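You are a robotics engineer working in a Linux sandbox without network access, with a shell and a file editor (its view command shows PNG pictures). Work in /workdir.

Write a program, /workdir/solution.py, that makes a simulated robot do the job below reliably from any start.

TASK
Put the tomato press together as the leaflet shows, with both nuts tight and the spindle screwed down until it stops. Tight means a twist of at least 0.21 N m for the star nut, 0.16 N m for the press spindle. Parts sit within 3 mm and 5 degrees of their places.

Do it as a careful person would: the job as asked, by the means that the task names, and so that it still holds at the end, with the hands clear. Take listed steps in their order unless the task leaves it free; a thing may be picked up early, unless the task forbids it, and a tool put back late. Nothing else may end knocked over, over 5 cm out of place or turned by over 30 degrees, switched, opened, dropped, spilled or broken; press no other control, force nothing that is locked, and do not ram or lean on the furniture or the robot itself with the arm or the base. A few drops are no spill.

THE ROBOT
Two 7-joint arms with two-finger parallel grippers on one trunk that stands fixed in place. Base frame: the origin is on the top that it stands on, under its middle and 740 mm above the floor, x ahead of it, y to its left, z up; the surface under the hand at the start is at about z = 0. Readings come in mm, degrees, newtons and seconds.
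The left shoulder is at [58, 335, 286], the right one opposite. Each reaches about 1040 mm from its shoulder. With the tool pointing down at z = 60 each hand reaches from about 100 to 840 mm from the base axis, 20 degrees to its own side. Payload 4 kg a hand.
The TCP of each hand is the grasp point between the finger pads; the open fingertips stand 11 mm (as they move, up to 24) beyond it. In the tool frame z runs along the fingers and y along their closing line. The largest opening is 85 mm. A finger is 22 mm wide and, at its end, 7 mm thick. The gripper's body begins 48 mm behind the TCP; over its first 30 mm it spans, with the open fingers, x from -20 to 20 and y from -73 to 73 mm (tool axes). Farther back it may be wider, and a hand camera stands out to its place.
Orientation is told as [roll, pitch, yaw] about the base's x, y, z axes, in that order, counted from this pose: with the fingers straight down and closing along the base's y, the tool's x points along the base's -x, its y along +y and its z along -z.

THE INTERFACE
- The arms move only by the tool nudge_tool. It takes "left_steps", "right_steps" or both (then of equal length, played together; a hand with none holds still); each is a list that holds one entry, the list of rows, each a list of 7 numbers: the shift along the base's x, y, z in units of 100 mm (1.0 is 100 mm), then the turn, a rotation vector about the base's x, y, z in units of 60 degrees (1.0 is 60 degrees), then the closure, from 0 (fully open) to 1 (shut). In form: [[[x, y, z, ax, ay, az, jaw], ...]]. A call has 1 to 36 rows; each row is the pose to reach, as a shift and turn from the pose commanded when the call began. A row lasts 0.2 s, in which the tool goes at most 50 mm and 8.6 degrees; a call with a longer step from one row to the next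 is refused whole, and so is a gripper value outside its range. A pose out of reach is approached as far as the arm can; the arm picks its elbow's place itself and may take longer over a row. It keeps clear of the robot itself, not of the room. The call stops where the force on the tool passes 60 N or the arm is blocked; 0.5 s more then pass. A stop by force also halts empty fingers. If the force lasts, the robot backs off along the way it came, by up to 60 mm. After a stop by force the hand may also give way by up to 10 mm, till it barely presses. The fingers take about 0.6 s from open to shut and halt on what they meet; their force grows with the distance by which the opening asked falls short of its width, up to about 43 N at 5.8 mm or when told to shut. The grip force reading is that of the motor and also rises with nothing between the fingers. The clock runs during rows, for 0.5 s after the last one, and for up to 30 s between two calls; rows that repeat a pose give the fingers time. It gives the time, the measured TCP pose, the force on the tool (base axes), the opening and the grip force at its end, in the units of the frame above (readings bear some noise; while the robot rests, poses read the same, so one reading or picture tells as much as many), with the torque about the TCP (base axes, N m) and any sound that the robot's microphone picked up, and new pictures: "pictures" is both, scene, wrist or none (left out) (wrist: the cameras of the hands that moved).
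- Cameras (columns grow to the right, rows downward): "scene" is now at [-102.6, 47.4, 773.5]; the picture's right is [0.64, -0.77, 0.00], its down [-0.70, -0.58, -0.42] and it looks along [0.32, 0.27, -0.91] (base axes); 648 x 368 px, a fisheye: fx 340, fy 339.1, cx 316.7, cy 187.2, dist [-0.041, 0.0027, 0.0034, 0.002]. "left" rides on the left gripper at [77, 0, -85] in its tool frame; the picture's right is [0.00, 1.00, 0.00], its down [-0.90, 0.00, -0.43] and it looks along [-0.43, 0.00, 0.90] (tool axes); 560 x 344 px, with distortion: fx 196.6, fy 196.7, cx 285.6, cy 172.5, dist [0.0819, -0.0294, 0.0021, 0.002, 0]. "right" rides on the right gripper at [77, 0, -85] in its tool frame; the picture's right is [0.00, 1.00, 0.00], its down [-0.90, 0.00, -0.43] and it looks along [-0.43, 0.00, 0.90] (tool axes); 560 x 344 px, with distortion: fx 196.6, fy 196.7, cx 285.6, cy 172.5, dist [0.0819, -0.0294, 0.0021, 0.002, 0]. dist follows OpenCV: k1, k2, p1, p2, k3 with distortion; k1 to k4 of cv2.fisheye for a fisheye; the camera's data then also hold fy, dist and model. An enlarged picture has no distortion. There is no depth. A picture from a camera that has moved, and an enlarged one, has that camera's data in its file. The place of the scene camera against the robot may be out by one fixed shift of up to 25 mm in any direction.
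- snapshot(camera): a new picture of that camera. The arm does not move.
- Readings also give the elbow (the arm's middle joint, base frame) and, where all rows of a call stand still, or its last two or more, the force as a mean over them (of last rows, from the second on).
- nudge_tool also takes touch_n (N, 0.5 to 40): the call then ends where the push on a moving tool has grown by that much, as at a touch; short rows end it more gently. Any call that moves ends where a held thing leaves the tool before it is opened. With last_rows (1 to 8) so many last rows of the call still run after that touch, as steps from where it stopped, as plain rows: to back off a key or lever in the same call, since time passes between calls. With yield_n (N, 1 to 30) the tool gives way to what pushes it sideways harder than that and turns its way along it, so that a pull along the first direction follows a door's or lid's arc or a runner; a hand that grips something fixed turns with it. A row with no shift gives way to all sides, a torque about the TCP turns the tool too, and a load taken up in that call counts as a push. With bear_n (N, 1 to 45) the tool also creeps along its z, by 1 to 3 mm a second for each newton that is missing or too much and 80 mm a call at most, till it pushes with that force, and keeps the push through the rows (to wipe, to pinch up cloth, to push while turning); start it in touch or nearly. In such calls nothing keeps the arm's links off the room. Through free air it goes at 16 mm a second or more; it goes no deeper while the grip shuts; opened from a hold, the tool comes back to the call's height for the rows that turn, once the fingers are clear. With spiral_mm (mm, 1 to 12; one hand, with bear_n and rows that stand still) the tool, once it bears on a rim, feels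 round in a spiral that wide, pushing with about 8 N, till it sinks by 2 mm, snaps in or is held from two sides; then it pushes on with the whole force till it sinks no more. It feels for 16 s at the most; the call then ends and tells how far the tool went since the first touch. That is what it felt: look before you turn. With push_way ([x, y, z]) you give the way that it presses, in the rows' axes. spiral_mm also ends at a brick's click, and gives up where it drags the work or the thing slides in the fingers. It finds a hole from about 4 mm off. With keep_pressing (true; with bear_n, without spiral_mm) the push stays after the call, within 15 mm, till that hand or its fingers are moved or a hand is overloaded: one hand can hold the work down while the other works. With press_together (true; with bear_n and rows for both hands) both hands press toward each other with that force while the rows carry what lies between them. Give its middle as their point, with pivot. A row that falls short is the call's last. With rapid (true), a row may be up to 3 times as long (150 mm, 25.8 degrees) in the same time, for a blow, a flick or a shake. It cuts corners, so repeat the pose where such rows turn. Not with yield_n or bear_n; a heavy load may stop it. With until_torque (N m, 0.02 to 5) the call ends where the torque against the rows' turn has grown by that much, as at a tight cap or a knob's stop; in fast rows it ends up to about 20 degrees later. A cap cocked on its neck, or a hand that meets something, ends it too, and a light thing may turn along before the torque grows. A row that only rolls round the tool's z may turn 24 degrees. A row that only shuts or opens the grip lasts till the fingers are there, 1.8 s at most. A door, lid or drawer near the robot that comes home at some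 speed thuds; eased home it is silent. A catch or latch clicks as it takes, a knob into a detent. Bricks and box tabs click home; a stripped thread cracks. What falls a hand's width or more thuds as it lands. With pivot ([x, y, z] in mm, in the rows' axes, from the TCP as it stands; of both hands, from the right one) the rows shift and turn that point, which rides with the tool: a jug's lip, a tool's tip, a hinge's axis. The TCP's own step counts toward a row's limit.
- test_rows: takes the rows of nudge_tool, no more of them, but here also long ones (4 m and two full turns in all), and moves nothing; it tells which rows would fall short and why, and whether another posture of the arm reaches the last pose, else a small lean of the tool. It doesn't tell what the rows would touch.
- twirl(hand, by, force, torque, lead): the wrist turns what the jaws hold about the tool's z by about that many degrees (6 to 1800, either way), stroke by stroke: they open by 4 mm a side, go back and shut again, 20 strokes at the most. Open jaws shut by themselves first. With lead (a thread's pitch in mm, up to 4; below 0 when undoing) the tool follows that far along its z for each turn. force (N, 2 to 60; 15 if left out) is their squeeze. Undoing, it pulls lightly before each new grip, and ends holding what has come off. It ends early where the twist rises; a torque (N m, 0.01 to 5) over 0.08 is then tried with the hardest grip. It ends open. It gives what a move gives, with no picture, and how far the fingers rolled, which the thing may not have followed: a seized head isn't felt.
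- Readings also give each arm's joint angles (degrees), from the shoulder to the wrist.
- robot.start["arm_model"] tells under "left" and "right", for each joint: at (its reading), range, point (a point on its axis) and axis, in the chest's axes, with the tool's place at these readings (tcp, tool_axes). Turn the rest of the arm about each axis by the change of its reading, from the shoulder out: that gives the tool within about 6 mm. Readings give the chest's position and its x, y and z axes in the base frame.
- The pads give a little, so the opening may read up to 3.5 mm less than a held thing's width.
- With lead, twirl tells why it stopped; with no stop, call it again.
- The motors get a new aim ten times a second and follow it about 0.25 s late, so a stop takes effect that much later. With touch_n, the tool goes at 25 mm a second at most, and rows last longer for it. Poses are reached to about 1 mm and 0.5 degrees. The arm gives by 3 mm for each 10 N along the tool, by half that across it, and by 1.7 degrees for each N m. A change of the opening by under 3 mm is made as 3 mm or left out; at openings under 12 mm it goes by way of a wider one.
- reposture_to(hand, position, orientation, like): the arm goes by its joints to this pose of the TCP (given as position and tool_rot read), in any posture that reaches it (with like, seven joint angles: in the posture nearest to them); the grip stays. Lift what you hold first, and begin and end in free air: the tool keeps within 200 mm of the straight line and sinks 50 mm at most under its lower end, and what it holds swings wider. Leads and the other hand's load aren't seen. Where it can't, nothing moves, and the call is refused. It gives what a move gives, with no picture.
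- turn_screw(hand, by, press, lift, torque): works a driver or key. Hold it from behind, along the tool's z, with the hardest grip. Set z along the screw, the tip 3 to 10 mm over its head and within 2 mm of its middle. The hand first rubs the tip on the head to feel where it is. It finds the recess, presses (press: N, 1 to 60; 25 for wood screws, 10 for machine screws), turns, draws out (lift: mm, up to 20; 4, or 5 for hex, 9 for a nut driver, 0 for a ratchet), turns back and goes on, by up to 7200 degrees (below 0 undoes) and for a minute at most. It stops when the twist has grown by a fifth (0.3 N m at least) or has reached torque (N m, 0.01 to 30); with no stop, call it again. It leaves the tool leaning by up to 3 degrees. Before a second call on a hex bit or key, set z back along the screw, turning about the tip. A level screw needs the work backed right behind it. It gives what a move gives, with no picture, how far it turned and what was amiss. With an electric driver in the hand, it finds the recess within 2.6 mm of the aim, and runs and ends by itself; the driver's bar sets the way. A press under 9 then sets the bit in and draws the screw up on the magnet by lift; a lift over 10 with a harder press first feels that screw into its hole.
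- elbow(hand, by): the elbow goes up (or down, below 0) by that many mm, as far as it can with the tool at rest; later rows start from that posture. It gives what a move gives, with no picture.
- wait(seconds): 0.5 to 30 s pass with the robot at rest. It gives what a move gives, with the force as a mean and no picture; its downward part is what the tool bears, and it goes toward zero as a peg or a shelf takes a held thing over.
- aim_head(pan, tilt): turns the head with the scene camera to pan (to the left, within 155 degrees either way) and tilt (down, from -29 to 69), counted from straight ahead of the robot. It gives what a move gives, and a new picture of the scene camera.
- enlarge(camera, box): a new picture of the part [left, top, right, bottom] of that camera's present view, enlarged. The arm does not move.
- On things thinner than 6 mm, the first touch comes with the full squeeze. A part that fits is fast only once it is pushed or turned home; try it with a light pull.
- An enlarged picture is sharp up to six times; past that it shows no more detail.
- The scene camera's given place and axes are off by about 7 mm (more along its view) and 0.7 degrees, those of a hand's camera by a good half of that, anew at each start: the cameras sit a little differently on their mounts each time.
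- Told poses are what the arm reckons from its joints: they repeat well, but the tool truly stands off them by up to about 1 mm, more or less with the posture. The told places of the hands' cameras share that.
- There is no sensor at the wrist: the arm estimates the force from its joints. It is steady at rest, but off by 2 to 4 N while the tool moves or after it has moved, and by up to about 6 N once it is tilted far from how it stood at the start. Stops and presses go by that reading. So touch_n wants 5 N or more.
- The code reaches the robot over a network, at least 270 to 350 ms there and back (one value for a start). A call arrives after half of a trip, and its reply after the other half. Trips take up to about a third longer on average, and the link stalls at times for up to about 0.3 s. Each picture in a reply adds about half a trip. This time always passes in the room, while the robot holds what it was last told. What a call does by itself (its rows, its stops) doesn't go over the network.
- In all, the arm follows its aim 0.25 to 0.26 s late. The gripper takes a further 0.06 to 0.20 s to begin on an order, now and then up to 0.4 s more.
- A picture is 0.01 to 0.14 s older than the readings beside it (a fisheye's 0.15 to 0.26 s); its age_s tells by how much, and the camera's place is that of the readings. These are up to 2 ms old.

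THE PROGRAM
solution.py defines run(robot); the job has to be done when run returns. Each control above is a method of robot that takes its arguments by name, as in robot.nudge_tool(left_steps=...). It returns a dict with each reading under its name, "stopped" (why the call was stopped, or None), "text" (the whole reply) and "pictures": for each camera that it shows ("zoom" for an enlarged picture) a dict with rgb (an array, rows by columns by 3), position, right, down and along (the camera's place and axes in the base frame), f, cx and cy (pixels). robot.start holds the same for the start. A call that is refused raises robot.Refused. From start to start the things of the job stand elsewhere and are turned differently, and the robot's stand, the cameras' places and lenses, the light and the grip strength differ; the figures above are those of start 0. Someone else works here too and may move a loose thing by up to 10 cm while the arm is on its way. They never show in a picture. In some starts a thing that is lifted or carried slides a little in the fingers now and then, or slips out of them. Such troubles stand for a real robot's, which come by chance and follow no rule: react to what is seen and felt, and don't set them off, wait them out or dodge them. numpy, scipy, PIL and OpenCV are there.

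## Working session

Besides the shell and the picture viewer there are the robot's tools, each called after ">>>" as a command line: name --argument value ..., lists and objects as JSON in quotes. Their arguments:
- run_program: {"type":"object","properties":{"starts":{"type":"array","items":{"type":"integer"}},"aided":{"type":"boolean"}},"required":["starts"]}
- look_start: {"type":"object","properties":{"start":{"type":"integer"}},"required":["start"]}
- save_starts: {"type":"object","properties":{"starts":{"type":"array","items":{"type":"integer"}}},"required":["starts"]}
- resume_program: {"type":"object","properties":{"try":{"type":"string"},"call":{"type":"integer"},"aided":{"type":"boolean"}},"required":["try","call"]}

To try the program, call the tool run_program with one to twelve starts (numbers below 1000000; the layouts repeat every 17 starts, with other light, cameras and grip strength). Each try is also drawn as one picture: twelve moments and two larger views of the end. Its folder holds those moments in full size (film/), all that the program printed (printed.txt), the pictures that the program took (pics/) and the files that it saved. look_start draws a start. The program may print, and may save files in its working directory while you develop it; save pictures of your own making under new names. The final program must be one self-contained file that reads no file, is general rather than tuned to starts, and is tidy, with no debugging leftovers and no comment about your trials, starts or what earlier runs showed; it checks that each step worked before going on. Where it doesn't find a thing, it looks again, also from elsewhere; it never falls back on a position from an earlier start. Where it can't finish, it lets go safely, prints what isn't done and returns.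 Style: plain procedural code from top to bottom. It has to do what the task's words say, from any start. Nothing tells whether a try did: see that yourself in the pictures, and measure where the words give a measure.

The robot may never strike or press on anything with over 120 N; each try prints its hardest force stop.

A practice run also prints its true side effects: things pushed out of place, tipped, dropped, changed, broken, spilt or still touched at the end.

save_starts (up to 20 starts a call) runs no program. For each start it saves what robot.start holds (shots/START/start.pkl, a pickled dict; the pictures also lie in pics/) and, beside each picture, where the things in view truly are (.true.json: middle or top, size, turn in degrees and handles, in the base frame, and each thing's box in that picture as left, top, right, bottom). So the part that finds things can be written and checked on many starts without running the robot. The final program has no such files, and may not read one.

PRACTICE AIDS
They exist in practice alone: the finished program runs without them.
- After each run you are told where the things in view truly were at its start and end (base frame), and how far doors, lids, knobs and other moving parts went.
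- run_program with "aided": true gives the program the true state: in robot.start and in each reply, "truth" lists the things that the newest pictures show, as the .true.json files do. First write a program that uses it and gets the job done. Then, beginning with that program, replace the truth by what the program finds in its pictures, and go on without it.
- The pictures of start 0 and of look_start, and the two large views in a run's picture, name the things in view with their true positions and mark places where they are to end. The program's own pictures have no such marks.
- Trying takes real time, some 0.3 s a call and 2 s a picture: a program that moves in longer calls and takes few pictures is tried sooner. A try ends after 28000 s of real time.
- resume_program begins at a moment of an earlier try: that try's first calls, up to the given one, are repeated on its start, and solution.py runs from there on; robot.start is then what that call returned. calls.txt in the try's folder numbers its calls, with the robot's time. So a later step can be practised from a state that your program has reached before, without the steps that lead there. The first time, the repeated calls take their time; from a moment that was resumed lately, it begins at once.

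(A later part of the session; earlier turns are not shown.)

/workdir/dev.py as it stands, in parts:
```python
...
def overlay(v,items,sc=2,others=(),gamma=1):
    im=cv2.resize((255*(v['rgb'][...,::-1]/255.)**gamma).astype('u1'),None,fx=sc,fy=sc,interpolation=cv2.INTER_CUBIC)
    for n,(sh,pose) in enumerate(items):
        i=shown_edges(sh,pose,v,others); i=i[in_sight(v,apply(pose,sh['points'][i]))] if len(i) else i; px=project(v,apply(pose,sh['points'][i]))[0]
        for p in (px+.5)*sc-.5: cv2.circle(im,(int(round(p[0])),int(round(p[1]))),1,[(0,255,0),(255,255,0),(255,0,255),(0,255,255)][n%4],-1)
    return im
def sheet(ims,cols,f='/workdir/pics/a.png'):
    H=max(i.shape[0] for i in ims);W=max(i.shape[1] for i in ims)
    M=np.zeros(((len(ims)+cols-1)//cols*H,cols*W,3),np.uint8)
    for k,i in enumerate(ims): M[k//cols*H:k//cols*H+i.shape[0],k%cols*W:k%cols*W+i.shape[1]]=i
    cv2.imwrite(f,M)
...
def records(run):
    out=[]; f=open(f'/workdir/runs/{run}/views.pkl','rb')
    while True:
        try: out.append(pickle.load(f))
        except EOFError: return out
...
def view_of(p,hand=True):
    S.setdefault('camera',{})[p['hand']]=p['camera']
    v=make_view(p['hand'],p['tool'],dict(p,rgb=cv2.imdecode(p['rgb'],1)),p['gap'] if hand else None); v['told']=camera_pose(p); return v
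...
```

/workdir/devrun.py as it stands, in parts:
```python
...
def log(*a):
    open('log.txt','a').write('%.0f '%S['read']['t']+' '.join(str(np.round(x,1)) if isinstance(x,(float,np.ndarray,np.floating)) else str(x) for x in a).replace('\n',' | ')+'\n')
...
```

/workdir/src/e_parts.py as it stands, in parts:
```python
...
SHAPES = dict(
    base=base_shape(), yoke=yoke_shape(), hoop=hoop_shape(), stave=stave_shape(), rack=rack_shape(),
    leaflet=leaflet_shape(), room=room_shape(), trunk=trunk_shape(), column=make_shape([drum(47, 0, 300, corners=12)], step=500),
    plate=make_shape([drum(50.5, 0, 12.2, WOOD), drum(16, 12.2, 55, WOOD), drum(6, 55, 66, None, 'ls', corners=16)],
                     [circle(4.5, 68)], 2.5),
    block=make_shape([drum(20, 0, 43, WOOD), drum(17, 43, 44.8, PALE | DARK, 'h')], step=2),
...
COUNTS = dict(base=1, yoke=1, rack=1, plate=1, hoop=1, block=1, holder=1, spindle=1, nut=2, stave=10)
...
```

>>> run_program --starts '[17,18,20,21,22,23,24,26,28,29,30,32]' --aided true

```text
start 17: the program ran to its end; ended at 1454 s after 722 calls; force stops 0; side effects: none; picture: runs/013_start17/film.png
truly, at the start (base frame, mm): press base middle [209.0, 643.0, 56.0], turned -95.0 degrees; basket stave middle [393.0, 845.0, 5.0], turned 146.0 degrees; basket stave middle [291.0, 1078.0, 5.0], turned 65.0 degrees; basket stave middle [384.0, 699.0, 50.0], turned 117.0 degrees; basket stave middle [35.0, 890.0, 5.0], turned -133.0 degrees; basket stave middle [10.0, 999.0, 5.0], turned 133.0 degrees; basket stave middle [352.0, 1081.0, 11.0], turned 0.0 degrees; basket stave middle [390.0, 1029.0, 5.0], turned 7.0 degrees; basket stave middle [315.0, 952.0, 10.0], turned -141.0 degrees; basket stave middle [434.0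, 787.0, 5.0], turned 21.0 degrees; basket stave middle [357.0, 960.0, 5.0], turned -132.0 degrees; pressing plate middle [67.0, 215.0, 34.0], turned 88.0 degrees; thrust block middle [234.0, 164.0, 23.0], turned 86.0 degrees; basket hoop middle [230.0, 361.0, 8.0], turned -96.0 degrees; press yoke middle [197.0, 1166.0, 32.0], turned 6.0 degrees; star nut middle [368.0, 607.0, 11.0], turned 131.0 degrees
truly, at the end (base frame, mm): press base middle [209.0, 643.0, 56.0], turned -95.0 degrees; basket stave middle [272.0, 673.0, 68.0], turned 121.0 degrees; basket stave middle [195.0, 586.0, 68.0], turned 157.0 degrees; basket stave middle [233.0, 582.0, 68.0], turned -167.0 degrees; basket stave middle [265.0, 602.0, 68.0], turned -132.0 degrees; basket stave middle [243.0, 698.0, 68.0], turned -23.0 degrees; basket stave middle [159.0, 647.0, 68.0], turned 85.0 degrees; basket stave middle [167.0, 611.0, 68.0], turned 121.0 degrees; basket stave middle [173.0, 682.0, 68.0], turned -131.0 degrees; basket stave middle [280.0, 637.0, 68.0], turned 85.0 degrees; basket stave middle [205.0, 701.0, 68.0], turned -167.0 degrees; pressing plate middle [219.0, 642.0, 52.0], turned -127.0 degrees; thrust block middle [219.0, 642.0, 98.0], turned -173.0 degrees; basket hoop middle [219.0, 641.0, 112.0], turned -131.0 degrees; press yoke middle [150.0, 882.0, 15.0], turned -84.0 degrees; star nut middle [368.0, 607.0, 11.0], turned 131.0 degrees
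FAIL yoke 0

start 18: the program ran to its end; ended at 1748 s after 692 calls; force stops 0; side effects: none; picture: runs/013_start18/film.png
truly, at the start (base frame, mm): press base middle [393.0, 300.0, 56.0], turned -135.0 degrees; basket stave middle [479.0, 619.0, 5.0], turned 123.0 degrees; basket stave middle [702.0, 701.0, 5.0], turned -124.0 degrees; basket stave middle [573.0, 428.0, 50.0], turned -70.0 degrees; basket stave middle [766.0, 370.0, 5.0], turned -11.0 degrees; basket stave middle [675.0, 524.0, 50.0], turned -98.0 degrees; basket stave middle [706.0, 415.0, 5.0], turned -94.0 degrees; basket stave middle [746.0, 450.0, 5.0], turned 89.0 degrees; basket stave middle [522.0, 233.0, 5.0], turned 127.0 degrees; basket stave middle [346.0, 504.0, 5.0], turned 23.0 degrees; basket stave middle [716.0, 390.0, 14.0], turned 168.0 degrees; pressing plate middle [-77.0, 125.0, 34.0], turned -62.0 degrees; thrust block middle [192.0, -138.0, 23.0], turned 167.0 degrees; basket hoop middle [187.0, 147.0, 8.0], turned -137.0 degrees; press yoke middle [654.0, 435.0, 32.0], turned -135.0 degrees; star nut middle [100.0, -8.0, 11.0], turned 48.0 degrees
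truly, at the end (base frame, mm): press base middle [393.0, 300.0, 56.0], turned -135.0 degrees; basket stave middle [455.0, 320.0, 68.0], turned -63.0 degrees; basket stave middle [346.0, 265.0, 68.0], turned 117.0 degrees; basket stave middle [372.0, 239.0, 68.0], turned -27.0 degrees; basket stave middle [391.0, 353.0, 68.0], turned 9.0 degrees; basket stave middle [410.0, 233.0, 68.0], turned -171.0 degrees; basket stave middle [340.0, 303.0, 68.0], turned -99.0 degrees; basket stave middle [357.0, 336.0, 68.0], turned 45.0 degrees; basket stave middle [460.0, 283.0, 68.0], turned -99.0 degrees; basket stave middle [443.0, 249.0, 68.0], turned 45.0 degrees; basket stave middle [428.0, 347.0, 68.0], turned 153.0 degrees; pressing plate middle [399.0, 293.0, 52.0], turned 58.0 degrees; thrust block middle [400.0, 293.0, 98.0], turned -118.0 degrees; basket hoop middle [401.0, 294.0, 112.0], turned -137.0 degrees; press yoke middle [400.0, 293.0, 120.0], turned -135.0 degrees; star nut middle [496.0, 388.0, 111.0], turned 122.0 degrees

start 20: the program ran to its end; ended at 1949 s after 780 calls; force stops 0; side effects: none; picture: runs/013_start20/film.png
truly, at the start (base frame, mm): press base middle [393.0, 229.0, 56.0], turned -135.0 degrees; basket stave middle [709.0, 642.0, 5.0], turned 32.0 degrees; basket stave middle [580.0, 199.0, 5.0], turned -57.0 degrees; basket stave middle [513.0, 387.0, 31.0], turned 149.0 degrees; basket stave middle [417.0, 697.0, 5.0], turned -44.0 degrees; basket stave middle [566.0, 610.0, 5.0], turned 111.0 degrees; basket stave middle [726.0, 264.0, 5.0], turned -152.0 degrees; basket stave middle [352.0, 494.0, 5.0], turned 165.0 degrees; basket stave middle [414.0, 568.0, 50.0], turned 70.0 degrees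; basket stave middle [604.0, 400.0, 5.0], turned -66.0 degrees; basket stave middle [800.0, 574.0, 5.0], turned 150.0 degrees; pressing plate middle [65.0, -150.0, 34.0], turned -37.0 degrees; thrust block middle [390.0, 30.0, 23.0], turned 33.0 degrees; basket hoop middle [186.0, 73.0, 8.0], turned -134.0 degrees; press yoke middle [654.0, 364.0, 32.0], turned -135.0 degrees; star nut middle [477.0, 104.0, 11.0], turned -161.0 degrees
truly, at the end (base frame, mm): press base middle [392.0, 230.0, 56.0], turned -136.0 degrees; basket stave middle [344.0, 196.0, 68.0], turned -64.0 degrees; basket stave middle [454.0, 250.0, 68.0], turned 116.0 degrees; basket stave middle [407.0, 163.0, 68.0], turned -172.0 degrees; basket stave middle [459.0, 213.0, 68.0], turned 80.0 degrees; basket stave middle [427.0, 277.0, 68.0], turned -28.0 degrees; basket stave middle [390.0, 283.0, 68.0], turned -172.0 degrees; basket stave middle [441.0, 179.0, 68.0], turned -136.0 degrees; basket stave middle [370.0, 169.0, 68.0], turned -28.0 degrees; basket stave middle [339.0, 233.0, 68.0], turned 80.0 degrees; basket stave middle [356.0, 267.0, 68.0], turned -136.0 degrees; pressing plate middle [399.0, 223.0, 52.0], turned 33.0 degrees; thrust block middle [399.0, 224.0, 98.0], turned 62.0 degrees; basket hoop middle [399.0, 223.0, 112.0], turned -121.0 degrees; press yoke middle [399.0, 224.0, 120.0], turned 44.0 degrees; star nut middle [496.0, 317.0, 111.0], turned -135.0 degrees

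start 21: the program ran to its end; ended at 1993 s after 1026 calls; force stops 0; side effects: none; picture: runs/013_start21/film.png
truly, at the start (base frame, mm): press base middle [252.0, 229.0, 56.0], turned -135.0 degrees; basket stave middle [225.0, 513.0, 50.0], turned 77.0 degrees; basket stave middle [342.0, 566.0, 5.0], turned 161.0 degrees; basket stave middle [234.0, 395.0, 5.0], turned -112.0 degrees; basket stave middle [419.0, 399.0, 30.0], turned -141.0 degrees; basket stave middle [318.0, 481.0, 5.0], turned 123.0 degrees; basket stave middle [50.0, 437.0, 5.0], turned 84.0 degrees; basket stave middle [604.0, 236.0, 5.0], turned -166.0 degrees; basket stave middle [532.0, 645.0, 5.0], turned 108.0 degrees; basket stave middle [571.0, 487.0, 5.0], turned 128.0 degrees; basket stave middle [430.0, 328.0, 5.0], turned 137.0 degrees; pressing plate middle [-125.0, -80.0, 34.0], turned 106.0 degrees; thrust block middle [49.0, -231.0, 23.0], turned -66.0 degrees; basket hoop middle [-96.0, 142.0, 8.0], turned -48.0 degrees; press yoke middle [544.0, 331.0, 32.0], turned -148.0 degrees; star nut middle [421.0, 136.0, 11.0], turned -122.0 degrees
truly, at the end (base frame, mm): press base middle [252.0, 229.0, 56.0], turned -135.0 degrees; basket stave middle [231.0, 168.0, 68.0], turned -27.0 degrees; basket stave middle [319.0, 212.0, 68.0], turned 81.0 degrees; basket stave middle [313.0, 250.0, 68.0], turned 117.0 degrees; basket stave middle [204.0, 195.0, 68.0], turned 117.0 degrees; basket stave middle [302.0, 179.0, 68.0], turned -135.0 degrees; basket stave middle [268.0, 162.0, 68.0], turned 9.0 degrees; basket stave middle [249.0, 283.0, 68.0], turned -171.0 degrees; basket stave middle [198.0, 232.0, 68.0], turned -99.0 degrees;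 basket stave middle [287.0, 277.0, 68.0], turned -27.0 degrees; basket stave middle [434.0, 324.0, 5.0], turned 129.0 degrees; pressing plate middle [258.0, 222.0, 52.0], turned -180.0 degrees; thrust block middle [258.0, 223.0, 98.0], turned -126.0 degrees; basket hoop middle [258.0, 222.0, 112.0], turned 135.0 degrees; press yoke middle [259.0, 222.0, 120.0], turned -135.0 degrees; star nut middle [421.0, 136.0, 11.0], turned -122.0 degrees
FAIL stave 7
late

start 22: the program ran to its end; ended at 2001 s after 843 calls; force stops 0; side effects: none; picture: runs/013_start22/film.png
truly, at the start (base frame, mm): press base middle [266.0, 540.0, 56.0], turned -90.0 degrees; basket stave middle [300.0, 782.0, 5.0], turned -152.0 degrees; basket stave middle [349.0, 1041.0, 5.0], turned 174.0 degrees; basket stave middle [81.0, 638.0, 5.0], turned 91.0 degrees; basket stave middle [431.0, 761.0, 5.0], turned 90.0 degrees; basket stave middle [84.0, 496.0, 5.0], turned -124.0 degrees; basket stave middle [40.0, 806.0, 5.0], turned 5.0 degrees; basket stave middle [76.0, 978.0, 5.0], turned -150.0 degrees; basket stave middle [517.0, 853.0, 5.0], turned 43.0 degrees; basket stave middle [421.0, 609.0, 5.0], turned 152.0 degrees; basket stave middle [423.0, 504.0, 5.0], turned 6.0 degrees; pressing plate middle [169.0, 80.0, 34.0], turned -170.0 degrees; thrust block middle [519.0, 206.0, 23.0], turned -10.0 degrees; basket hoop middle [240.0, 280.0, 8.0], turned -90.0 degrees; press yoke middle [355.0, 820.0, 32.0], turned -90.0 degrees; star nut middle [360.0, 76.0, 11.0], turned 136.0 degrees
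truly, at the end (base frame, mm): press base middle [266.0, 540.0, 56.0], turned -90.0 degrees; basket stave middle [257.0, 482.0, 68.0], turned 162.0 degrees; basket stave middle [227.0, 504.0, 68.0], turned 126.0 degrees; basket stave middle [325.0, 504.0, 68.0], turned 54.0 degrees; basket stave middle [258.0, 598.0, 68.0], turned 18.0 degrees; basket stave middle [295.0, 482.0, 68.0], turned -162.0 degrees; basket stave middle [295.0, 598.0, 68.0], turned -18.0 degrees; basket stave middle [227.0, 576.0, 68.0], turned -126.0 degrees; basket stave middle [215.0, 540.0, 68.0], turned 90.0 degrees; basket stave middle [326.0, 575.0, 68.0], turned 126.0 degrees; basket stave middle [337.0, 539.0, 68.0], turned 90.0 degrees; pressing plate middle [276.0, 539.0, 52.0], turned -66.0 degrees; thrust block middle [276.0, 539.0, 98.0], turned 49.0 degrees; basket hoop middle [275.0, 540.0, 112.0], turned -75.0 degrees; press yoke middle [277.0, 541.0, 120.0], turned -90.0 degrees; star nut middle [276.0, 675.0, 112.0], turned -69.0 degrees
late

start 23: the program ran to its end; ended at 1876 s after 780 calls; force stops 0; side effects: none; picture: runs/013_start23/film.png
truly, at the start (base frame, mm): press base middle [275.0, 492.0, 56.0], turned 178.0 degrees; basket stave middle [-4.0, 862.0, 5.0], turned -70.0 degrees; basket stave middle [120.0, 782.0, 5.0], turned -149.0 degrees; basket stave middle [36.0, 658.0, 5.0], turned 48.0 degrees; basket stave middle [130.0, 945.0, 5.0], turned 1.0 degrees; basket stave middle [103.0, 884.0, 10.0], turned 20.0 degrees; basket stave middle [491.0, 832.0, 5.0], turned 162.0 degrees; basket stave middle [266.0, 942.0, 5.0], turned 76.0 degrees; basket stave middle [242.0, 642.0, 5.0], turned 79.0 degrees; basket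 stave middle [427.0, 674.0, 5.0], turned 173.0 degrees; basket stave middle [32.0, 511.0, 5.0], turned 149.0 degrees; pressing plate middle [149.0, 13.0, 34.0], turned 141.0 degrees; thrust block middle [40.0, 201.0, 23.0], turned 168.0 degrees; basket hoop middle [286.0, 283.0, 8.0], turned -98.0 degrees; press yoke middle [355.0, 770.0, 32.0], turned -90.0 degrees; star nut middle [130.0, 271.0, 11.0], turned 109.0 degrees
truly, at the end (base frame, mm): press base middle [275.0, 492.0, 56.0], turned 178.0 degrees; basket stave middle [311.0, 530.0, 68.0], turned 142.0 degrees; basket stave middle [308.0, 431.0, 68.0], turned -145.0 degrees; basket stave middle [276.0, 543.0, 68.0], turned 177.0 degrees; basket stave middle [331.0, 461.0, 68.0], turned 70.0 degrees; basket stave middle [217.0, 502.0, 68.0], turned -109.0 degrees; basket stave middle [240.0, 532.0, 68.0], turned 34.0 degrees; basket stave middle [237.0, 433.0, 68.0], turned -38.0 degrees; basket stave middle [333.0, 498.0, 68.0], turned -74.0 degrees; basket stave middle [272.0, 421.0, 68.0], turned 178.0 degrees; pressing plate middle [274.0, 481.0, 52.0], turned -115.0 degrees; thrust block middle [274.0, 481.0, 98.0], turned -74.0 degrees; basket hoop middle [274.0, 481.0, 112.0], turned -68.0 degrees; press yoke middle [275.0, 482.0, 120.0], turned -2.0 degrees; star nut middle [409.0, 477.0, 112.0], turned 78.0 degrees; star nut middle [139.0, 486.0, 111.0], turned 97.0 degrees
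FAIL spindle 0

start 24: the program ran to its end; ended at 1974 s after 889 calls; force stops 0; side effects: none; picture: runs/013_start24/film.png
truly, at the start (base frame, mm): press base middle [393.0, 300.0, 56.0], turned -135.0 degrees; basket stave middle [659.0, 536.0, 13.0], turned -56.0 degrees; basket stave middle [711.0, 559.0, 5.0], turned 104.0 degrees; basket stave middle [687.0, 402.0, 5.0], turned -5.0 degrees; basket stave middle [588.0, 281.0, 5.0], turned -3.0 degrees; basket stave middle [836.0, 580.0, 5.0], turned -160.0 degrees; basket stave middle [370.0, 568.0, 5.0], turned 46.0 degrees; basket stave middle [495.0, 676.0, 5.0], turned -32.0 degrees; basket stave middle [625.0, 788.0, 5.0], turned -150.0 degrees; basket stave middle [817.0, 536.0, 50.0], turned -129.0 degrees; basket stave middle [373.0, 137.0, 5.0], turned -121.0 degrees; pressing plate middle [-65.0, 144.0, 34.0], turned -135.0 degrees; thrust block middle [104.0, -187.0, 23.0], turned 16.0 degrees; basket hoop middle [117.0, 189.0, 8.0], turned -131.0 degrees; press yoke middle [654.0, 435.0, 32.0], turned -135.0 degrees; star nut middle [326.0, 63.0, 11.0], turned -116.0 degrees
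truly, at the end (base frame, mm): press base middle [393.0, 300.0, 56.0], turned -135.0 degrees; basket stave middle [345.0, 265.0, 68.0], turned -63.0 degrees; basket stave middle [357.0, 336.0, 68.0], turned 45.0 degrees; basket stave middle [428.0, 347.0, 68.0], turned -27.0 degrees; basket stave middle [443.0, 250.0, 68.0], turned 44.0 degrees; basket stave middle [339.0, 302.0, 68.0], turned -99.0 degrees; basket stave middle [409.0, 232.0, 68.0], turned 9.0 degrees; basket stave middle [460.0, 283.0, 68.0], turned -100.0 degrees; basket stave middle [391.0, 353.0, 68.0], turned 9.0 degrees; basket stave middle [372.0, 239.0, 68.0], turned 153.0 degrees; basket stave middle [455.0, 320.0, 68.0], turned -63.0 degrees; pressing plate middle [400.0, 293.0, 52.0], turned -16.0 degrees; thrust block middle [400.0, 293.0, 98.0], turned 92.0 degrees; basket hoop middle [400.0, 293.0, 112.0], turned -135.0 degrees; press yoke middle [400.0, 293.0, 120.0], turned -135.0 degrees; star nut middle [304.0, 198.0, 111.0], turned -111.0 degrees
late

start 26: the program ran to its end; ended at 1951 s after 861 calls; force stops 0; side effects: press stave5 is still touched; picture: runs/013_start26/film.png
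truly, at the start (base frame, mm): press base middle [266.0, 590.0, 56.0], turned -90.0 degrees; basket stave middle [46.0, 789.0, 5.0], turned -178.0 degrees; basket stave middle [286.0, 830.0, 50.0], turned -87.0 degrees; basket stave middle [198.0, 1130.0, 5.0], turned 21.0 degrees; basket stave middle [107.0, 921.0, 11.0], turned -114.0 degrees; basket stave middle [30.0, 1000.0, 5.0], turned -134.0 degrees; basket stave middle [130.0, 969.0, 5.0], turned -157.0 degrees; basket stave middle [315.0, 831.0, 5.0], turned -12.0 degrees; basket stave middle [420.0, 672.0, 5.0], turned -100.0 degrees; basket stave middle [111.0, 873.0, 5.0], turned 86.0 degrees; basket stave middle [99.0, 629.0, 5.0], turned 61.0 degrees; pressing plate middle [164.0, 151.0, 34.0], turned -47.0 degrees; thrust block middle [406.0, 390.0, 23.0], turned 50.0 degrees; basket hoop middle [197.0, 336.0, 8.0], turned -94.0 degrees; press yoke middle [475.0, 969.0, 32.0], turned -62.0 degrees; star nut middle [412.0, 508.0, 11.0], turned -51.0 degrees
truly, at the end (base frame, mm): press base middle [266.0, 590.0, 56.0], turned -90.0 degrees; basket stave middle [337.0, 590.0, 68.0], turned 89.0 degrees; basket stave middle [357.0, 487.0, 5.0], turned -49.0 degrees; basket stave middle [198.0, 1130.0, 5.0], turned 21.0 degrees; basket stave middle [226.0, 626.0, 68.0], turned 54.0 degrees; basket stave middle [30.0, 1000.0, 5.0], turned -134.0 degrees; basket stave middle [52.0, 768.0, 22.0], turned -160.0 degrees; basket stave middle [257.0, 648.0, 68.0], turned 18.0 degrees; basket stave middle [325.0, 625.0, 68.0], turned -54.0 degrees; basket stave middle [295.0, 648.0, 68.0], turned -18.0 degrees; basket stave middle [325.0, 554.0, 68.0], turned 54.0 degrees; pressing plate middle [276.0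, 590.0, 52.0], turned 56.0 degrees; thrust block middle [275.0, 590.0, 98.0], turned 95.0 degrees; basket hoop middle [197.0, 336.0, 8.0], turned -94.0 degrees; press yoke middle [475.0, 969.0, 32.0], turned -62.0 degrees; star nut middle [422.0, 501.0, 11.0], turned -56.0 degrees
late

start 28: the program ran to its end; ended at 1963 s after 948 calls; force stops 0; side effects: none; picture: runs/013_start28/film.png
truly, at the start (base frame, mm): press base middle [266.0, 490.0, 56.0], turned -90.0 degrees; basket stave middle [0.0, 706.0, 5.0], turned -164.0 degrees; basket stave middle [421.0, 824.0, 10.0], turned -134.0 degrees; basket stave middle [438.0, 880.0, 5.0], turned 85.0 degrees; basket stave middle [391.0, 974.0, 5.0], turned -72.0 degrees; basket stave middle [422.0, 561.0, 5.0], turned 57.0 degrees; basket stave middle [313.0, 892.0, 12.0], turned 117.0 degrees; basket stave middle [410.0, 751.0, 5.0], turned 54.0 degrees; basket stave middle [207.0, 1046.0, 5.0], turned -92.0 degrees; basket stave middle [65.0, 487.0, 5.0], turned 138.0 degrees; basket stave middle [42.0, 905.0, 5.0], turned -66.0 degrees; pressing plate middle [218.0, 26.0, 34.0], turned -20.0 degrees; thrust block middle [382.0, 30.0, 23.0], turned -48.0 degrees; basket hoop middle [200.0, 226.0, 8.0], turned -84.0 degrees; press yoke middle [355.0, 770.0, 32.0], turned -90.0 degrees; star nut middle [326.0, 248.0, 11.0], turned 7.0 degrees
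truly, at the end (base frame, mm): press base middle [266.0, 490.0, 56.0], turned -90.0 degrees; basket stave middle [325.0, 454.0, 68.0], turned 54.0 degrees; basket stave middle [-1.0, 557.0, 16.0], turned 141.0 degrees; basket stave middle [227.0, 525.0, 68.0], turned 54.0 degrees; basket stave middle [139.0, 602.0, 16.0], turned 62.0 degrees; basket stave middle [337.0, 490.0, 68.0], turned -90.0 degrees; basket stave middle [257.0, 548.0, 68.0], turned 18.0 degrees; basket stave middle [326.0, 526.0, 68.0], turned 126.0 degrees; basket stave middle [215.0, 490.0, 68.0], turned -90.0 degrees; basket stave middle [295.0, 432.0, 68.0], turned 18.0 degrees; basket stave middle [295.0, 548.0, 68.0], turned 162.0 degrees; pressing plate middle [276.0, 489.0, 52.0], turned 71.0 degrees; thrust block middle [276.0, 489.0, 98.0], turned 27.0 degrees; basket hoop middle [276.0, 489.0, 112.0], turned -164.0 degrees; press yoke middle [276.0, 489.0, 120.0], turned -90.0 degrees; star nut middle [276.0, 355.0, 112.0], turned 53.0 degrees
FAIL stave 8
FAIL stave 9
late

start 29: the program ran to its end; ended at 1933 s after 733 calls; force stops 0; side effects: none; picture: runs/013_start29/film.png
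truly, at the start (base frame, mm): press base middle [266.0, 590.0, 56.0], turned -90.0 degrees; basket stave middle [396.0, 845.0, 5.0], turned 18.0 degrees; basket stave middle [77.0, 875.0, 5.0], turned 70.0 degrees; basket stave middle [252.0, 1087.0, 5.0], turned -80.0 degrees; basket stave middle [102.0, 657.0, 5.0], turned -68.0 degrees; basket stave middle [361.0, 1004.0, 17.0], turned -90.0 degrees; basket stave middle [139.0, 998.0, 5.0], turned -174.0 degrees; basket stave middle [307.0, 827.0, 5.0], turned -1.0 degrees; basket stave middle [60.0, 764.0, 5.0], turned 110.0 degrees; basket stave middle [576.0, 794.0, 5.0], turned -105.0 degrees; basket stave middle [100.0, 814.0, 5.0], turned -94.0 degrees; pressing plate middle [202.0, 92.0, 34.0], turned 91.0 degrees; thrust block middle [356.0, 162.0, 23.0], turned -51.0 degrees; basket hoop middle [224.0, 330.0, 8.0], turned -92.0 degrees; press yoke middle [355.0, 870.0, 32.0], turned -90.0 degrees; star nut middle [52.0, 445.0, 11.0], turned 84.0 degrees
truly, at the end (base frame, mm): press base middle [266.0, 590.0, 56.0], turned -90.0 degrees; basket stave middle [295.0, 648.0, 68.0], turned -18.0 degrees; basket stave middle [325.0, 626.0, 68.0], turned -53.0 degrees; basket stave middle [215.0, 590.0, 68.0], turned -90.0 degrees; basket stave middle [295.0, 532.0, 68.0], turned -162.0 degrees; basket stave middle [257.0, 532.0, 68.0], turned 162.0 degrees; basket stave middle [257.0, 648.0, 68.0], turned -162.0 degrees; basket stave middle [227.0, 554.0, 68.0], turned -54.0 degrees; basket stave middle [325.0, 554.0, 68.0], turned 55.0 degrees; basket stave middle [226.0, 625.0, 68.0], turned -126.0 degrees; basket stave middle [337.0, 590.0, 68.0], turned -90.0 degrees; pressing plate middle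 [275.0, 590.0, 52.0], turned -149.0 degrees; thrust block middle [275.0, 590.0, 98.0], turned 24.0 degrees; basket hoop middle [276.0, 589.0, 112.0], turned -75.0 degrees; press yoke middle [276.0, 590.0, 120.0], turned -90.0 degrees; star nut middle [276.0, 725.0, 111.0], turned 39.0 degrees

start 30: the program ran to its end; ended at 1928 s after 788 calls; force stops 0; side effects: none; picture: runs/013_start30/film.png
truly, at the start (base frame, mm): press base middle [100.0, 606.0, 56.0], turned 175.0 degrees; basket stave middle [202.0, 1143.0, 5.0], turned 131.0 degrees; basket stave middle [98.0, 898.0, 11.0], turned 94.0 degrees; basket stave middle [142.0, 767.0, 5.0], turned -39.0 degrees; basket stave middle [247.0, 735.0, 5.0], turned -95.0 degrees; basket stave middle [370.0, 765.0, 5.0], turned -32.0 degrees; basket stave middle [52.0, 858.0, 5.0], turned -167.0 degrees; basket stave middle [449.0, 817.0, 5.0], turned -176.0 degrees; basket stave middle [303.0, 858.0, 5.0], turned 7.0 degrees; basket stave middle [113.0, 965.0, 5.0], turned 96.0 degrees; basket stave middle [353.0, 835.0, 5.0], turned 156.0 degrees; pressing plate middle [192.0, 154.0, 34.0], turned -75.0 degrees; thrust block middle [435.0, 92.0, 23.0], turned -169.0 degrees; basket hoop middle [372.0, 498.0, 8.0], turned 173.0 degrees; press yoke middle [438.0, 1012.0, 32.0], turned -42.0 degrees; star nut middle [304.0, 290.0, 11.0], turned -99.0 degrees
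truly, at the end (base frame, mm): press base middle [100.0, 606.0, 56.0], turned 175.0 degrees; basket stave middle [43.0, 620.0, 68.0], turned 67.0 degrees; basket stave middle [94.0, 535.0, 68.0], turned -5.0 degrees; basket stave middle [40.0, 582.0, 68.0], turned -77.0 degrees; basket stave middle [59.0, 550.0, 68.0], turned -41.0 degrees; basket stave middle [156.0, 572.0, 68.0], turned 67.0 degrees; basket stave middle [131.0, 543.0, 68.0], turned 31.0 degrees; basket stave middle [104.0, 657.0, 68.0], turned 175.0 degrees; basket stave middle [159.0, 609.0, 68.0], turned 103.0 degrees; basket stave middle [67.0, 648.0, 68.0], turned 31.0 degrees; basket stave middle [140.0, 642.0, 68.0], turned -41.0 degrees; pressing plate middle [99.0, 596.0, 52.0], turned 54.0 degrees; thrust block middle [99.0, 596.0, 98.0], turned -54.0 degrees; basket hoop middle [99.0, 596.0, 112.0], turned -113.0 degrees; press yoke middle [100.0, 596.0, 120.0], turned -5.0 degrees; star nut middle [234.0, 584.0, 111.0], turned -42.0 degrees

start 32: the program ran to its end; ended at 1537 s after 632 calls; force stops 0; side effects: none; picture: runs/013_start32/film.png
truly, at the start (base frame, mm): press base middle [322.0, 300.0, 56.0], turned -135.0 degrees; basket stave middle [724.0, 640.0, 5.0], turned -121.0 degrees; basket stave middle [552.0, 375.0, 5.0], turned -83.0 degrees; basket stave middle [524.0, 289.0, 5.0], turned 153.0 degrees; basket stave middle [349.0, 551.0, 5.0], turned -95.0 degrees; basket stave middle [227.0, 514.0, 5.0], turned 50.0 degrees; basket stave middle [458.0, 694.0, 5.0], turned -49.0 degrees; basket stave middle [538.0, 425.0, 5.0], turned -71.0 degrees; basket stave middle [582.0, 716.0, 5.0], turned -113.0 degrees; basket stave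 middle [447.0, 601.0, 5.0], turned -53.0 degrees; basket stave middle [403.0, 149.0, 5.0], turned -40.0 degrees; pressing plate middle [-65.0, 180.0, 34.0], turned -148.0 degrees; thrust block middle [43.0, -104.0, 23.0], turned -104.0 degrees; basket hoop middle [113.0, 139.0, 8.0], turned -136.0 degrees; press yoke middle [722.0, 436.0, 32.0], turned 115.0 degrees; star nut middle [77.0, -45.0, 11.0], turned -92.0 degrees
truly, at the end (base frame, mm): press base middle [322.0, 300.0, 56.0], turned -135.0 degrees; basket stave middle [269.0, 303.0, 68.0], turned -99.0 degrees; basket stave middle [358.0, 347.0, 68.0], turned -27.0 degrees; basket stave middle [390.0, 283.0, 68.0], turned -99.0 degrees; basket stave middle [339.0, 233.0, 68.0], turned -171.0 degrees; basket stave middle [302.0, 239.0, 68.0], turned -27.0 degrees; basket stave middle [320.0, 353.0, 68.0], turned -171.0 degrees; basket stave middle [384.0, 321.0, 68.0], turned 117.0 degrees; basket stave middle [286.0, 336.0, 68.0], turned -135.0 degrees; basket stave middle [275.0, 265.0, 68.0], turned -63.0 degrees; basket stave middle [372.0, 249.0, 68.0], turned 45.0 degrees; pressing plate middle [329.0, 292.0, 52.0], turned -28.0 degrees; thrust block middle [330.0, 293.0, 98.0], turned -29.0 degrees; basket hoop middle [329.0, 293.0, 112.0], turned -121.0 degrees; press yoke middle [330.0, 294.0, 120.0], turned 45.0 degrees; star nut middle [234.0, 198.0, 113.0], turned 71.0 degrees
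```

```bash
cd /workdir
cat > rep.py <<'E'
"""rep.py RUNPREFIX: one line per start with step times and events"""
import sys,glob,re
for d in sorted(glob.glob('/workdir/runs/%s_start*'%sys.argv[1]),key=lambda d:int(d.split('start')[1])):
    out=[]; t0=0; ev=[]; name='begin'
    for l in open(d+'/log.txt'):
        w=l.split(); 
        if len(w)<2: continue
        t=float(w[0])
        if w[1]=='STEP': out.append('%s%.0f%s'%(name,t-t0,'('+''.join(ev)+')' if ''.join(ev) not in ('','P','PP') else '')); t0=t; ev=[]; name=w[2][:2]
        for k,c in dict(pick='P',drag='D',lost='L',spiral='s',REFUSED='R',FAIL='!FAIL',no='n',Traceback='!EXC',gone='g',SOUND='*').items():
            if w[1]==k: ev.append(c)
        if w[1]=='STOPPED' and w[2]!='twirl': ev.append('X')
        if w[1]=='pic' and w[3]=='search': ev.append('?')
    out.append('%s%.0f(%s)'%(name,t-t0,''.join(ev)))
    s=int(d.split('start')[1]); print(s,'L%d'%(s%17),' '.join(out))
E
python3 rep.py 013
```

```text
17 L0 begin51 pl75 bl34 st50(Ps) st197(PPsssPs) st75(PPs) st144(PPgPPs) st104(PPss) st114(P*ggPPs) st108(P*gPPs) st116(PPPs) st76(PPs) st150(DDDPPs) ho62 yo94(PL?????*g????????????????????gg????????????????????g!FAIL)
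18 L1 begin56 pl71 bl30 st31 st50(Ps) st80(gPPs) st102(ggPgPss) st99(PgPPs) st129(PgPPgPs) st106(PPgPs) st85(PPgP) st101(PPPs) st81(PPs) ho32 yo28 nu164(PgP) nu220(?????P) sp277(PgPP)
20 L3 begin56 pl51 bl28 st40 st251(gPgPsssPsss) st90(PX*LgggPgP) st110(PPPs) st125(gPX*LggPPs) st82(PgPP) st110(PPPs) st60 st116(PPPP) st89(DPP) ho29 yo37 nu195 nu213 sp260(PPP)
21 L4 begin46 pl80 bl35 st70(Ps) st92(PPs) st127(PPPPXsXs) st444(PgPsssPsssPsXssPX*LPss) st62 st107(PPgPs) st57 st305(PPggPgPgPgPgPggPPPPPPPP!FAIL) st103(gPPXss) st142(gPLgPPP) ho206(PPsssP) yo29 nu88(P)
22 L5 begin45 pl48 bl30 st289(PPssXsPsssPs) st106(PPss) st119(PggPPs) st191(gPPsXssPXs) st111(gPgPsXsXs) st133(PPPss) st56 st110(PPggPP) st189(PPsssPs) st133(gPPPPs) ho31 yo49(PXs) nu204 nu156(P)
23 L6 begin40(nnnnn) pl50 bl80(ggPP) st162(gPgPPss) st125(PPsXss) st91(gPPs) st94(PPs) st155(PgPPsss) st75(PPs) st82(PgPs) st115(PPPs) st61(PgP) st77 ho28(gP) yo30 nu223 nu231(?????PP) sp144(PgPPPP!FAIL)
24 L7 begin55 pl65 bl29 st64 st83(gPPP) st107(PPX*LPgP) st99(PPPs) st64(gPP) st55 st114(PX*LPgPgP) st209(PggPPPgPPPgPPs) st270(gPgPPPggDPPsXssP) st164(gPXLP*ggPX*L??????????gPP) ho49 yo27 nu214(PXs) nu216 sp90(P)
26 L9 begin57 pl50 bl28 st286(PsssPsssPss) st974(PPXsssX*LPggPsssPsssPsssPsssX*LgPPsssgPsssgPXsssgPs) st104(PPss) st81(PPP) st115(PPssXs) st141(PPgPssXs) st95(PPPs) st19(P)
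28 L11 begin50 pl48 bl30 st313(PPsssPsssPss) st78(PPs) st125(PggPPXLPs) st73 st85(PX*LPP) st125(gPPgP) st141(PPgPss) st242(PX*LggPggPX*LPggggPgDgPgPs) st203(ggggPgg????????????????????ggPPPPPgPgPgg!FAIL) st186(?????g???????????????ggggPgPggPgg????????????????????ggggPPgP!FAIL) ho74(ggPP) yo29(gP) nu161(P)
29 L12 begin51 pl49(gP) bl36 st95(PPs) st89(gPPs) st80(ggPPs) st85(PPs) st95(PPs) st116(gPgPPs) st115(PPss) st115(gPggPPs) st145(ggPPPgPs) st112(?????PPsXs) ho55(PgP) yo33 nu209 nu238 sp205(PPRP)
30 L13 begin43(nn) pl53 bl40 st53 st83(PPs) st59(PgP) st83(PPP) st228(PPgggPsssPss) st75(PPP) st76(PPP) st133(PXLPXLgPPggPs) st62 st162(PPsssP) ho74(Pss) yo61(PgP) nu212 nu221 sp207(PPXs)
32 L15 begin51 pl73(gP) bl30 st72(gPP) st60 st68(PgP) st66(PgP) st110(PPPs) st80(PggPP) st84(PPP) st86(PPs) st59 st86(DPgP) ho30 yo30 nu169(ggP) nu212 sp167(gggP)
```

```bash
cd /workdir && grep -v "   fit \|  pic \|by joints" runs/013_start22/log.txt | awk '/STEP stave 0/{f=1} /STEP stave 2/{f=0} f' | sed 's/spiral.*stopped:/spiral/; s/spiral.*head pan//' | cut -c1-230 | head -90
```

```text
123 STEP stave 0 cpu 20
133  pick stave left [ 83.6 496.1   5. ] aim 1 lean 33.0 open 43 TRUE-est [ 0.4 -0.1 -0. ] yaw -124.0 tilt 90 z [0.0, 10.0]
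137   feel  [-0.  -0.1  0.4] [ 0.2 -1.   2.8]
138   gap 32.1 [ 0.2 -0.9  2.8] [0.1 0.  0.6]
139   lifted 32.1 [-2.8 -0.2 -1. ] [0.0, -0.3, 0.09]
154   load stave [ 0.  -0.   0.3] [ 0.1 -0.3  0.3] support 0.76 TRUE-est [ 0.3 -1.3 -0.6] yaw 140.0 tilt 1 z [127.0, 228.0]
157   load stave [ 0.1  0.  -0.2] [-0.   0.1  0.1] support 0.74 TRUE-est [ 0.2 -1.3 -0.4] yaw 139.0 tilt 0 z [17.0, 118.0]
160   feel  [ 0.1 -0.1  2. ] [0.1 0.  6.3]
169  pick stave left [500.2 159.5  50. ] aim None lean 15.0 open 21 TRUE-est [ 0.8 -1.5 -0. ] yaw 139.0 tilt 0 z [0.0, 100.0]
173   feel  [-0.   0.4  0.1] [-1.  -0.9  3.4]
174   gap 10.0 [-0.9 -0.9  3.5] [0.1 0.2 0.3]
176   lifted 10.0 [-1.7  0.5 -0.4] [0.04, -0.25, -0.2]
179   load stave [-1.   0.1 -5.2] [-0.1  1.5  0.1] support 0.97 TRUE-est [-1.  -0.6 -5.3] yaw -162.0 tilt 0 z [132.0, 232.0]
179   base [-0.   0.5  0.3] [ 0.  -0.   0.1] -0.2 support 0.86 TRUE-est [ 1.6 -0.3  0.2] yaw -90.0 tilt 0 z [0.0, 112.0]
186   feel  [-0.1 -0.2 -0.1] [-0.3  0.4  2.4]
186   load stave [ 0.7 -0.  -1. ] [-0.1 -0.4  0.1] support 0.89 TRUE-est [-1.6 -1.1 -5.4] yaw -162.0 tilt 2 z [42.0, 143.0]
186   base [ 0.  -0.2 -0.4] [ 0.  -0.  -0.1] -0.6 support 0.83 TRUE-est [ 1.6 -0.1  0.5] yaw -90.0 tilt 0 z [0.0, 112.0]
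189   feel stopped in row 3  [ 0.3  0.1 35.3] [-0.2 -0.3  0.9]
189   seat height 29.3
206   , tilt: [42.2, 53.0] [ 0.4  2.5 28.2]
208   feel stopped in row 2  [-0.8 -1.1 33.8] [-1.4 -1.4  1.3]
209   load stave [-4.3 -0.1 -6.8] [ 0.1 -1.1 -0.2] support 0.89 TRUE-est [ -2.2  -0.7 -12.5] yaw -162.0 tilt 7 z [42.0, 145.0]
209   base [0.2 0.2 0.5] [-0. -0. -0.] -0.0 support 0.82 TRUE-est [ 1.4 -0.3 -0. ] yaw -90.0 tilt 0 z [0.0, 112.0]
213   feel stopped in row 3  [ 3.8  0.5 37.7] [ 0.3 -0.2  0.5]
213   seat height 31.7
230   , tilt: [42.2, 53.0] [-0.8  9.8 29.1]
231   feel stopped in row 2  [-0.9 -0.6 35. ] [-2.3  0.6  2.4]
232   load stave [-6.6 -0.1 -5.2] [ 0.1 -0.5 -0.2] support 0.70 TRUE-est [  0.8   0.3 -15.1] yaw -161.0 tilt 13 z [38.0, 143.0]
232   base [ 0.   0.  -0.2] [ 0. -0.  0.] -0.2 support 0.83 TRUE-est [ 1.4 -0.3  0.2] yaw -90.0 tilt 0 z [0.0, 112.0]
236   feel stopped in row 4  [ 6.9  2.  34.8] [-1.3 -0.4  0.6]
236   seat height 28.7
249   STOPPED nudge_tool stopped in row 3 (left hand): it sank and bears again, or is held from two sides; the commanded pose is now the measured one
249   , tilt: [42.2, 53.0] | stopped in row 3 (left hand): it sank and bears again, or is held from two sides; the commanded pose is now the measured one [-5.1 14.7 18.5]
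250   feel stopped in row 2  [ 0.2  0.1 24.5] [-2.1 -0.8  2.9]
255   load stave [-12.4   0.2  -4.7] [-0.1  2.   0. ] support 0.69 TRUE-est [  6.3  -5.  -13.3] yaw 140.0 tilt 21 z [119.0, 224.0]
258   load stave [12.  -0.  15.8] [  0.1 -14.6   0.1] support 0.68 TRUE-est [ 5.6 -4.9 -1. ] yaw 140.0 tilt 23 z [2.0, 106.0]
261   feel  [ 0.5 -0.3  3.1] [-1.7  1.1  4.7]
268  pick stave left [499.5 160.4  50. ] aim None lean 15.0 open 21 TRUE-est [ 0.5 -1.4 -0. ] yaw 140.0 tilt 0 z [0.0, 100.0]
271   feel  [ 0.5 -0.  -0.1] [-2.2  0.1  3.6]
272   gap 10.0 [-0.3 -0.3  1.9] [0.1 0.2 0. ]
274   lifted 10.0 [-0.2 -0.4 -1.1] [0.19, 0.01, -0.09]
277   load stave [-0.7  0.1 -5.3] [0.  1.7 0. ] support 0.98 TRUE-est [-0.5 -1.3 -5.4] yaw -162.0 tilt 0 z [133.0, 233.0]
277   base [-0.3  0.5  0.1] [-0.  -0.   0.1] -0.1 support 0.85 TRUE-est [ 1.7 -0.9  0. ] yaw -90.0 tilt 0 z [0.0, 112.0]
284   feel  [-0.3  0.1  0.3] [-0.3 -1.5  2.3]
284   load stave [ 0.7  0.  -4.8] [-0.1  0.3  0.1] support 0.90 TRUE-est [-3.1 -1.5 -9.6] yaw -162.0 tilt 2 z [42.0, 143.0]
284   base [ 0.4 -0.8 -0.1] [-0.  -0.  -0.1] -0.2 support 0.84 TRUE-est [ 1.3 -0.   0.2] yaw -90.0 tilt 0 z [0.0, 112.0]
287   feel stopped in row 2  [ 0.7  0.2 38.2] [-0.1 -1.3  0.3]
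287   seat height 32.2
305   , tilt: [42.2, 53.0] [ 0.5 -1.5 30.5]
306   feel stopped in row 2  [-0.8  0.  36.7] [-0.8 -0.7  2.6]
307   load stave [-3.6 -0.1 -6. ] [-0.1 -0.   0.1] support 0.86 TRUE-est [ -3.7  -1.7 -14.1] yaw -162.0 tilt 5 z [40.0, 143.0]
307   base [0.2 0.3 0. ] [-0. -0. -0.] -0.2 support 0.82 TRUE-est [ 1.2 -0.3  0.1] yaw -90.0 tilt 0 z [0.0, 112.0]
311   feel stopped in row 4  [ 5.   1.6 34.4] [-1.9 -0.2  0.9]
311   seat height 28.4
329   , tilt: [42.2, 53.0] [ 0.   8.9 25.5]
330   feel stopped in row 2  [-0.2  0.  31.5] [-0.4 -0.2  1.5]
331   load stave [-10.   -0.1  -5.5] [ 0.1 -0.6 -0.1] support 0.71 TRUE-est [  2.4   0.6 -12.5] yaw -161.0 tilt 13 z [41.0, 146.0]
331   base [-0.  -0.   0.1] [ 0. -0.  0.] -0.0 support 0.84 TRUE-est [ 1.2 -0.3 -0. ] yaw -90.0 tilt 0 z [0.0, 112.0]
335   feel stopped in row 3  [ 2.3  0.2 37.6] [-0.2 -0.7  0.2]
335   seat height 31.6
352   , tilt: [42.2, 53.0] [-4.7  5.4 28.6]
354   feel stopped in row 2  [ 1.2 -0.5 33.6] [-0.6 -1.6  1.4]
358   load stave [-6.3 -0.1 -5.1] [ 0.1  0.1 -0. ] support 0.65 TRUE-est [  3.5  -3.3 -15.5] yaw 140.0 tilt 20 z [116.0, 221.0]
361   load stave [11.4 -0.  15.5] [  0.1 -14.8  -0. ] support 0.72 TRUE-est [ 2.  -2.5 -2.5] yaw 140.0 tilt 21 z [-1.0, 104.0]
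364   feel stopped in row 3  [ 0.3 -0.8  4.1] [-2.1  0.5  1.7]
371  pick stave left [499.7 160.1  50. ] aim None lean 15.0 open 21 TRUE-est [ 0.3 -1.1 -0. ] yaw 140.0 tilt 0 z [0.0, 100.0]
374   feel  [ 0.2 -0.1 -0.2] [-0.4 -2.3  0.6]
376   gap 10.0 [-0.5 -2.2  0.6] [ 0.3  0.  -0.4]
377   lifted 10.0 [-0.3 -1.1 -0.8] [0.29, -0.05, -0.18]
380   load stave [ 1.9  0.2 -3.4] [ 0.1 -0.7  0. ] support 1.00 TRUE-est [-1.2 -1.2 -3. ] yaw -163.0 tilt 1 z [134.0, 234.0]
380   base [-0.7  0.5  0.2] [ 0.  -0.   0.2] 0.2 support 0.87 TRUE-est [ 1.9 -0.8 -0.2] yaw -90.0 tilt 0 z [0.0, 112.0]
387   feel  [-0.3 -0.7 -0.6] [ 1.8 -0.9  1.8]
387   load stave [ 0.9  0.  -1.1] [-0.1 -0.4  0. ] support 0.94 TRUE-est [-2.7 -1.1 -3.5] yaw -162.0 tilt 1 z [45.0, 145.0]
387   base [ 0.3 -0.8 -0.6] [ 0.  -0.  -0.1] -0.4 support 0.84 TRUE-est [ 1.6 -0.   0.4] yaw -90.0 tilt 0 z [0.0, 112.0]
391   feel stopped in row 7  [ 1.1  0.3 10.1] [ 1.5 -1.   1.7]
391   seat height 4.1
409   , tilt: [42.2, 53.0] [-0.6  2.4  2.2]
412   sits [-0.4  1.8  2.3] [ 0.1 -0.6  0.3] support 0.93 TRUE-est [0.7 0.2 0.4] yaw -162.0 tilt 0 z [18.0, 118.0]
412 STEP stave 1 cpu 26
425  pick stave left [ 81.5 637.    5. ] aim 1 lean 33.0 open 43 TRUE-est [-0.5  1.  -0. ] yaw 91.0 tilt 90 z [0.0, 10.0]
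428   feel  [-0.6 -0.   0.5] [-2.8  1.5  3.8]
430   gap 32.1 [-3.1  1.4  4. ] [-0.5 -0.1  0.4]
431   lifted 32.1 [-1.  -0.8  0.7] [0.15, -0.08, 0.03]
435   load stave [-0.3  0.   0.3] [ 0.   0.3 -0. ] support 0.80 TRUE-est [0.7 0.6 0. ] yaw 100.0 tilt 180 z [128.0, 228.0]
438   load stave [ 0.   0.  -0.1] [ 0.  0. -0.] support 0.73 TRUE-est [ 0.1  0.2 -0.3] yaw 100.0 tilt 180 z [17.0, 117.0]
441   feel stopped in row 2  [-0.1  0.2  1.9] [ 0.6 -3.6  2.1]
450  pick stave left [ 42.6 628.6  50. ] aim None lean 15.0 open 21 
454   feel  [ 0.6 -0.  -0.3] [-0.5 -0.1  1.4]
455   gap 10.0 [-0.5 -0.7  3.2] [ 0.6 -0.   0. ]
457   lifted 10.0 [-0.1 -0.5  0.2] [0.29, -0.01, -0.01]
```

```bash
cd /workdir && grep -h "SOUND\|STOPPED\|REFUSED\| lost" runs/013_start*/log.txt | grep -v "torque asked" | sed 's/.*head pan/.../' | cut -c1-260 | sed 's/^[0-9]* *//; s/[0-9.]\+/N/g' | sort | uniq -c | sort -rn
```

```text
     19 STOPPED nudge_tool stopped in row N (left hand): it sank and bears again, or is held from two sides; the commanded pose is now the measured one
     15 lost stave N
     14 STOPPED nudge_tool stopped in row N (left hand): the held thing left the tool; the commanded pose is now the measured one
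      5 STOPPED twirl the grip shut on nothing
      5 N, tilt: [N, N] | heard: thud | stopped in row N (left hand): the held thing left the tool; the commanded pose is now the measured one
      3 N, tilt: [N, N] | heard: thud
      2 lost yoke N
      2 N, tilt: [N, N] | heard: thud, thud | stopped in row N (left hand): the held thing left the tool; the commanded pose is now the measured one
      2 N, tilt: [-N, N] | heard: thud | stopped in row N (left hand): the held thing left the tool; the commanded pose is now the measured one
      1 STOPPED reposture_to stopped (left hand): the held thing left the tool; the commanded pose is now the measured one
      1 REFUSED reposture_to it found no way there; nothing moved
      1 N, tilt: [N, N] | heard: thud, thud | stopped (left hand): the held thing left the tool; the commanded pose is now the measured one
      1 N, tilt: [-N, N] | heard: thud, thud | stopped in row N (left hand): the held thing left the tool; the commanded pose is now the measured one
      1 N, tilt: [-N, N] | heard: thud
```

```bash
cd /workdir && cat > t40.py <<'E'
from dev import *
# t40.py run t1 t2 ...: pictures nearest in time (first of that time, optional tag after ':'), overlay of the model before the fit
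R=records(sys.argv[1]); ims=[]
for a in sys.argv[2:]:
    t,_,tag=a.partition(':')
    i=min((i for i in range(len(R)) if R[i]['tag'].startswith(tag)),key=lambda i:abs(R[i]['t']-float(t))); p=R[i]; v=view_of(p)
    im=overlay(v,[(SHAPES[t['kind']],t['pose']) for t in p['things'] if t['kind'] in COUNTS and not os.environ.get('RAW')],1.6)
    cv2.putText(im,'%d t%.0f %s'%(i,p['t'],p['tag']),(5,15),0,.5,(255,255,255)); ims.append(im)
sheet(ims,2)
E
python3 t40.py 013_start22 179:check 186:check 209:check 232:check; python3 - <<'E'
from dev import *
p=records('013_start22')[30]; print(p['truth'][0]); print(p['keys'])
E
```

```text
{'name': 'press base', 'centre': [266.0, 540.0, 56.0], 'size': [302.0, 204.0, 112.0], 'yaw': -90.0, 'tilt': 0, 'foot_top_z': [0.0, 112.0]}
['stopped', 'text', '2.58 times; it has an f, cx and cy of its own', 'truth', 'pictures']
```

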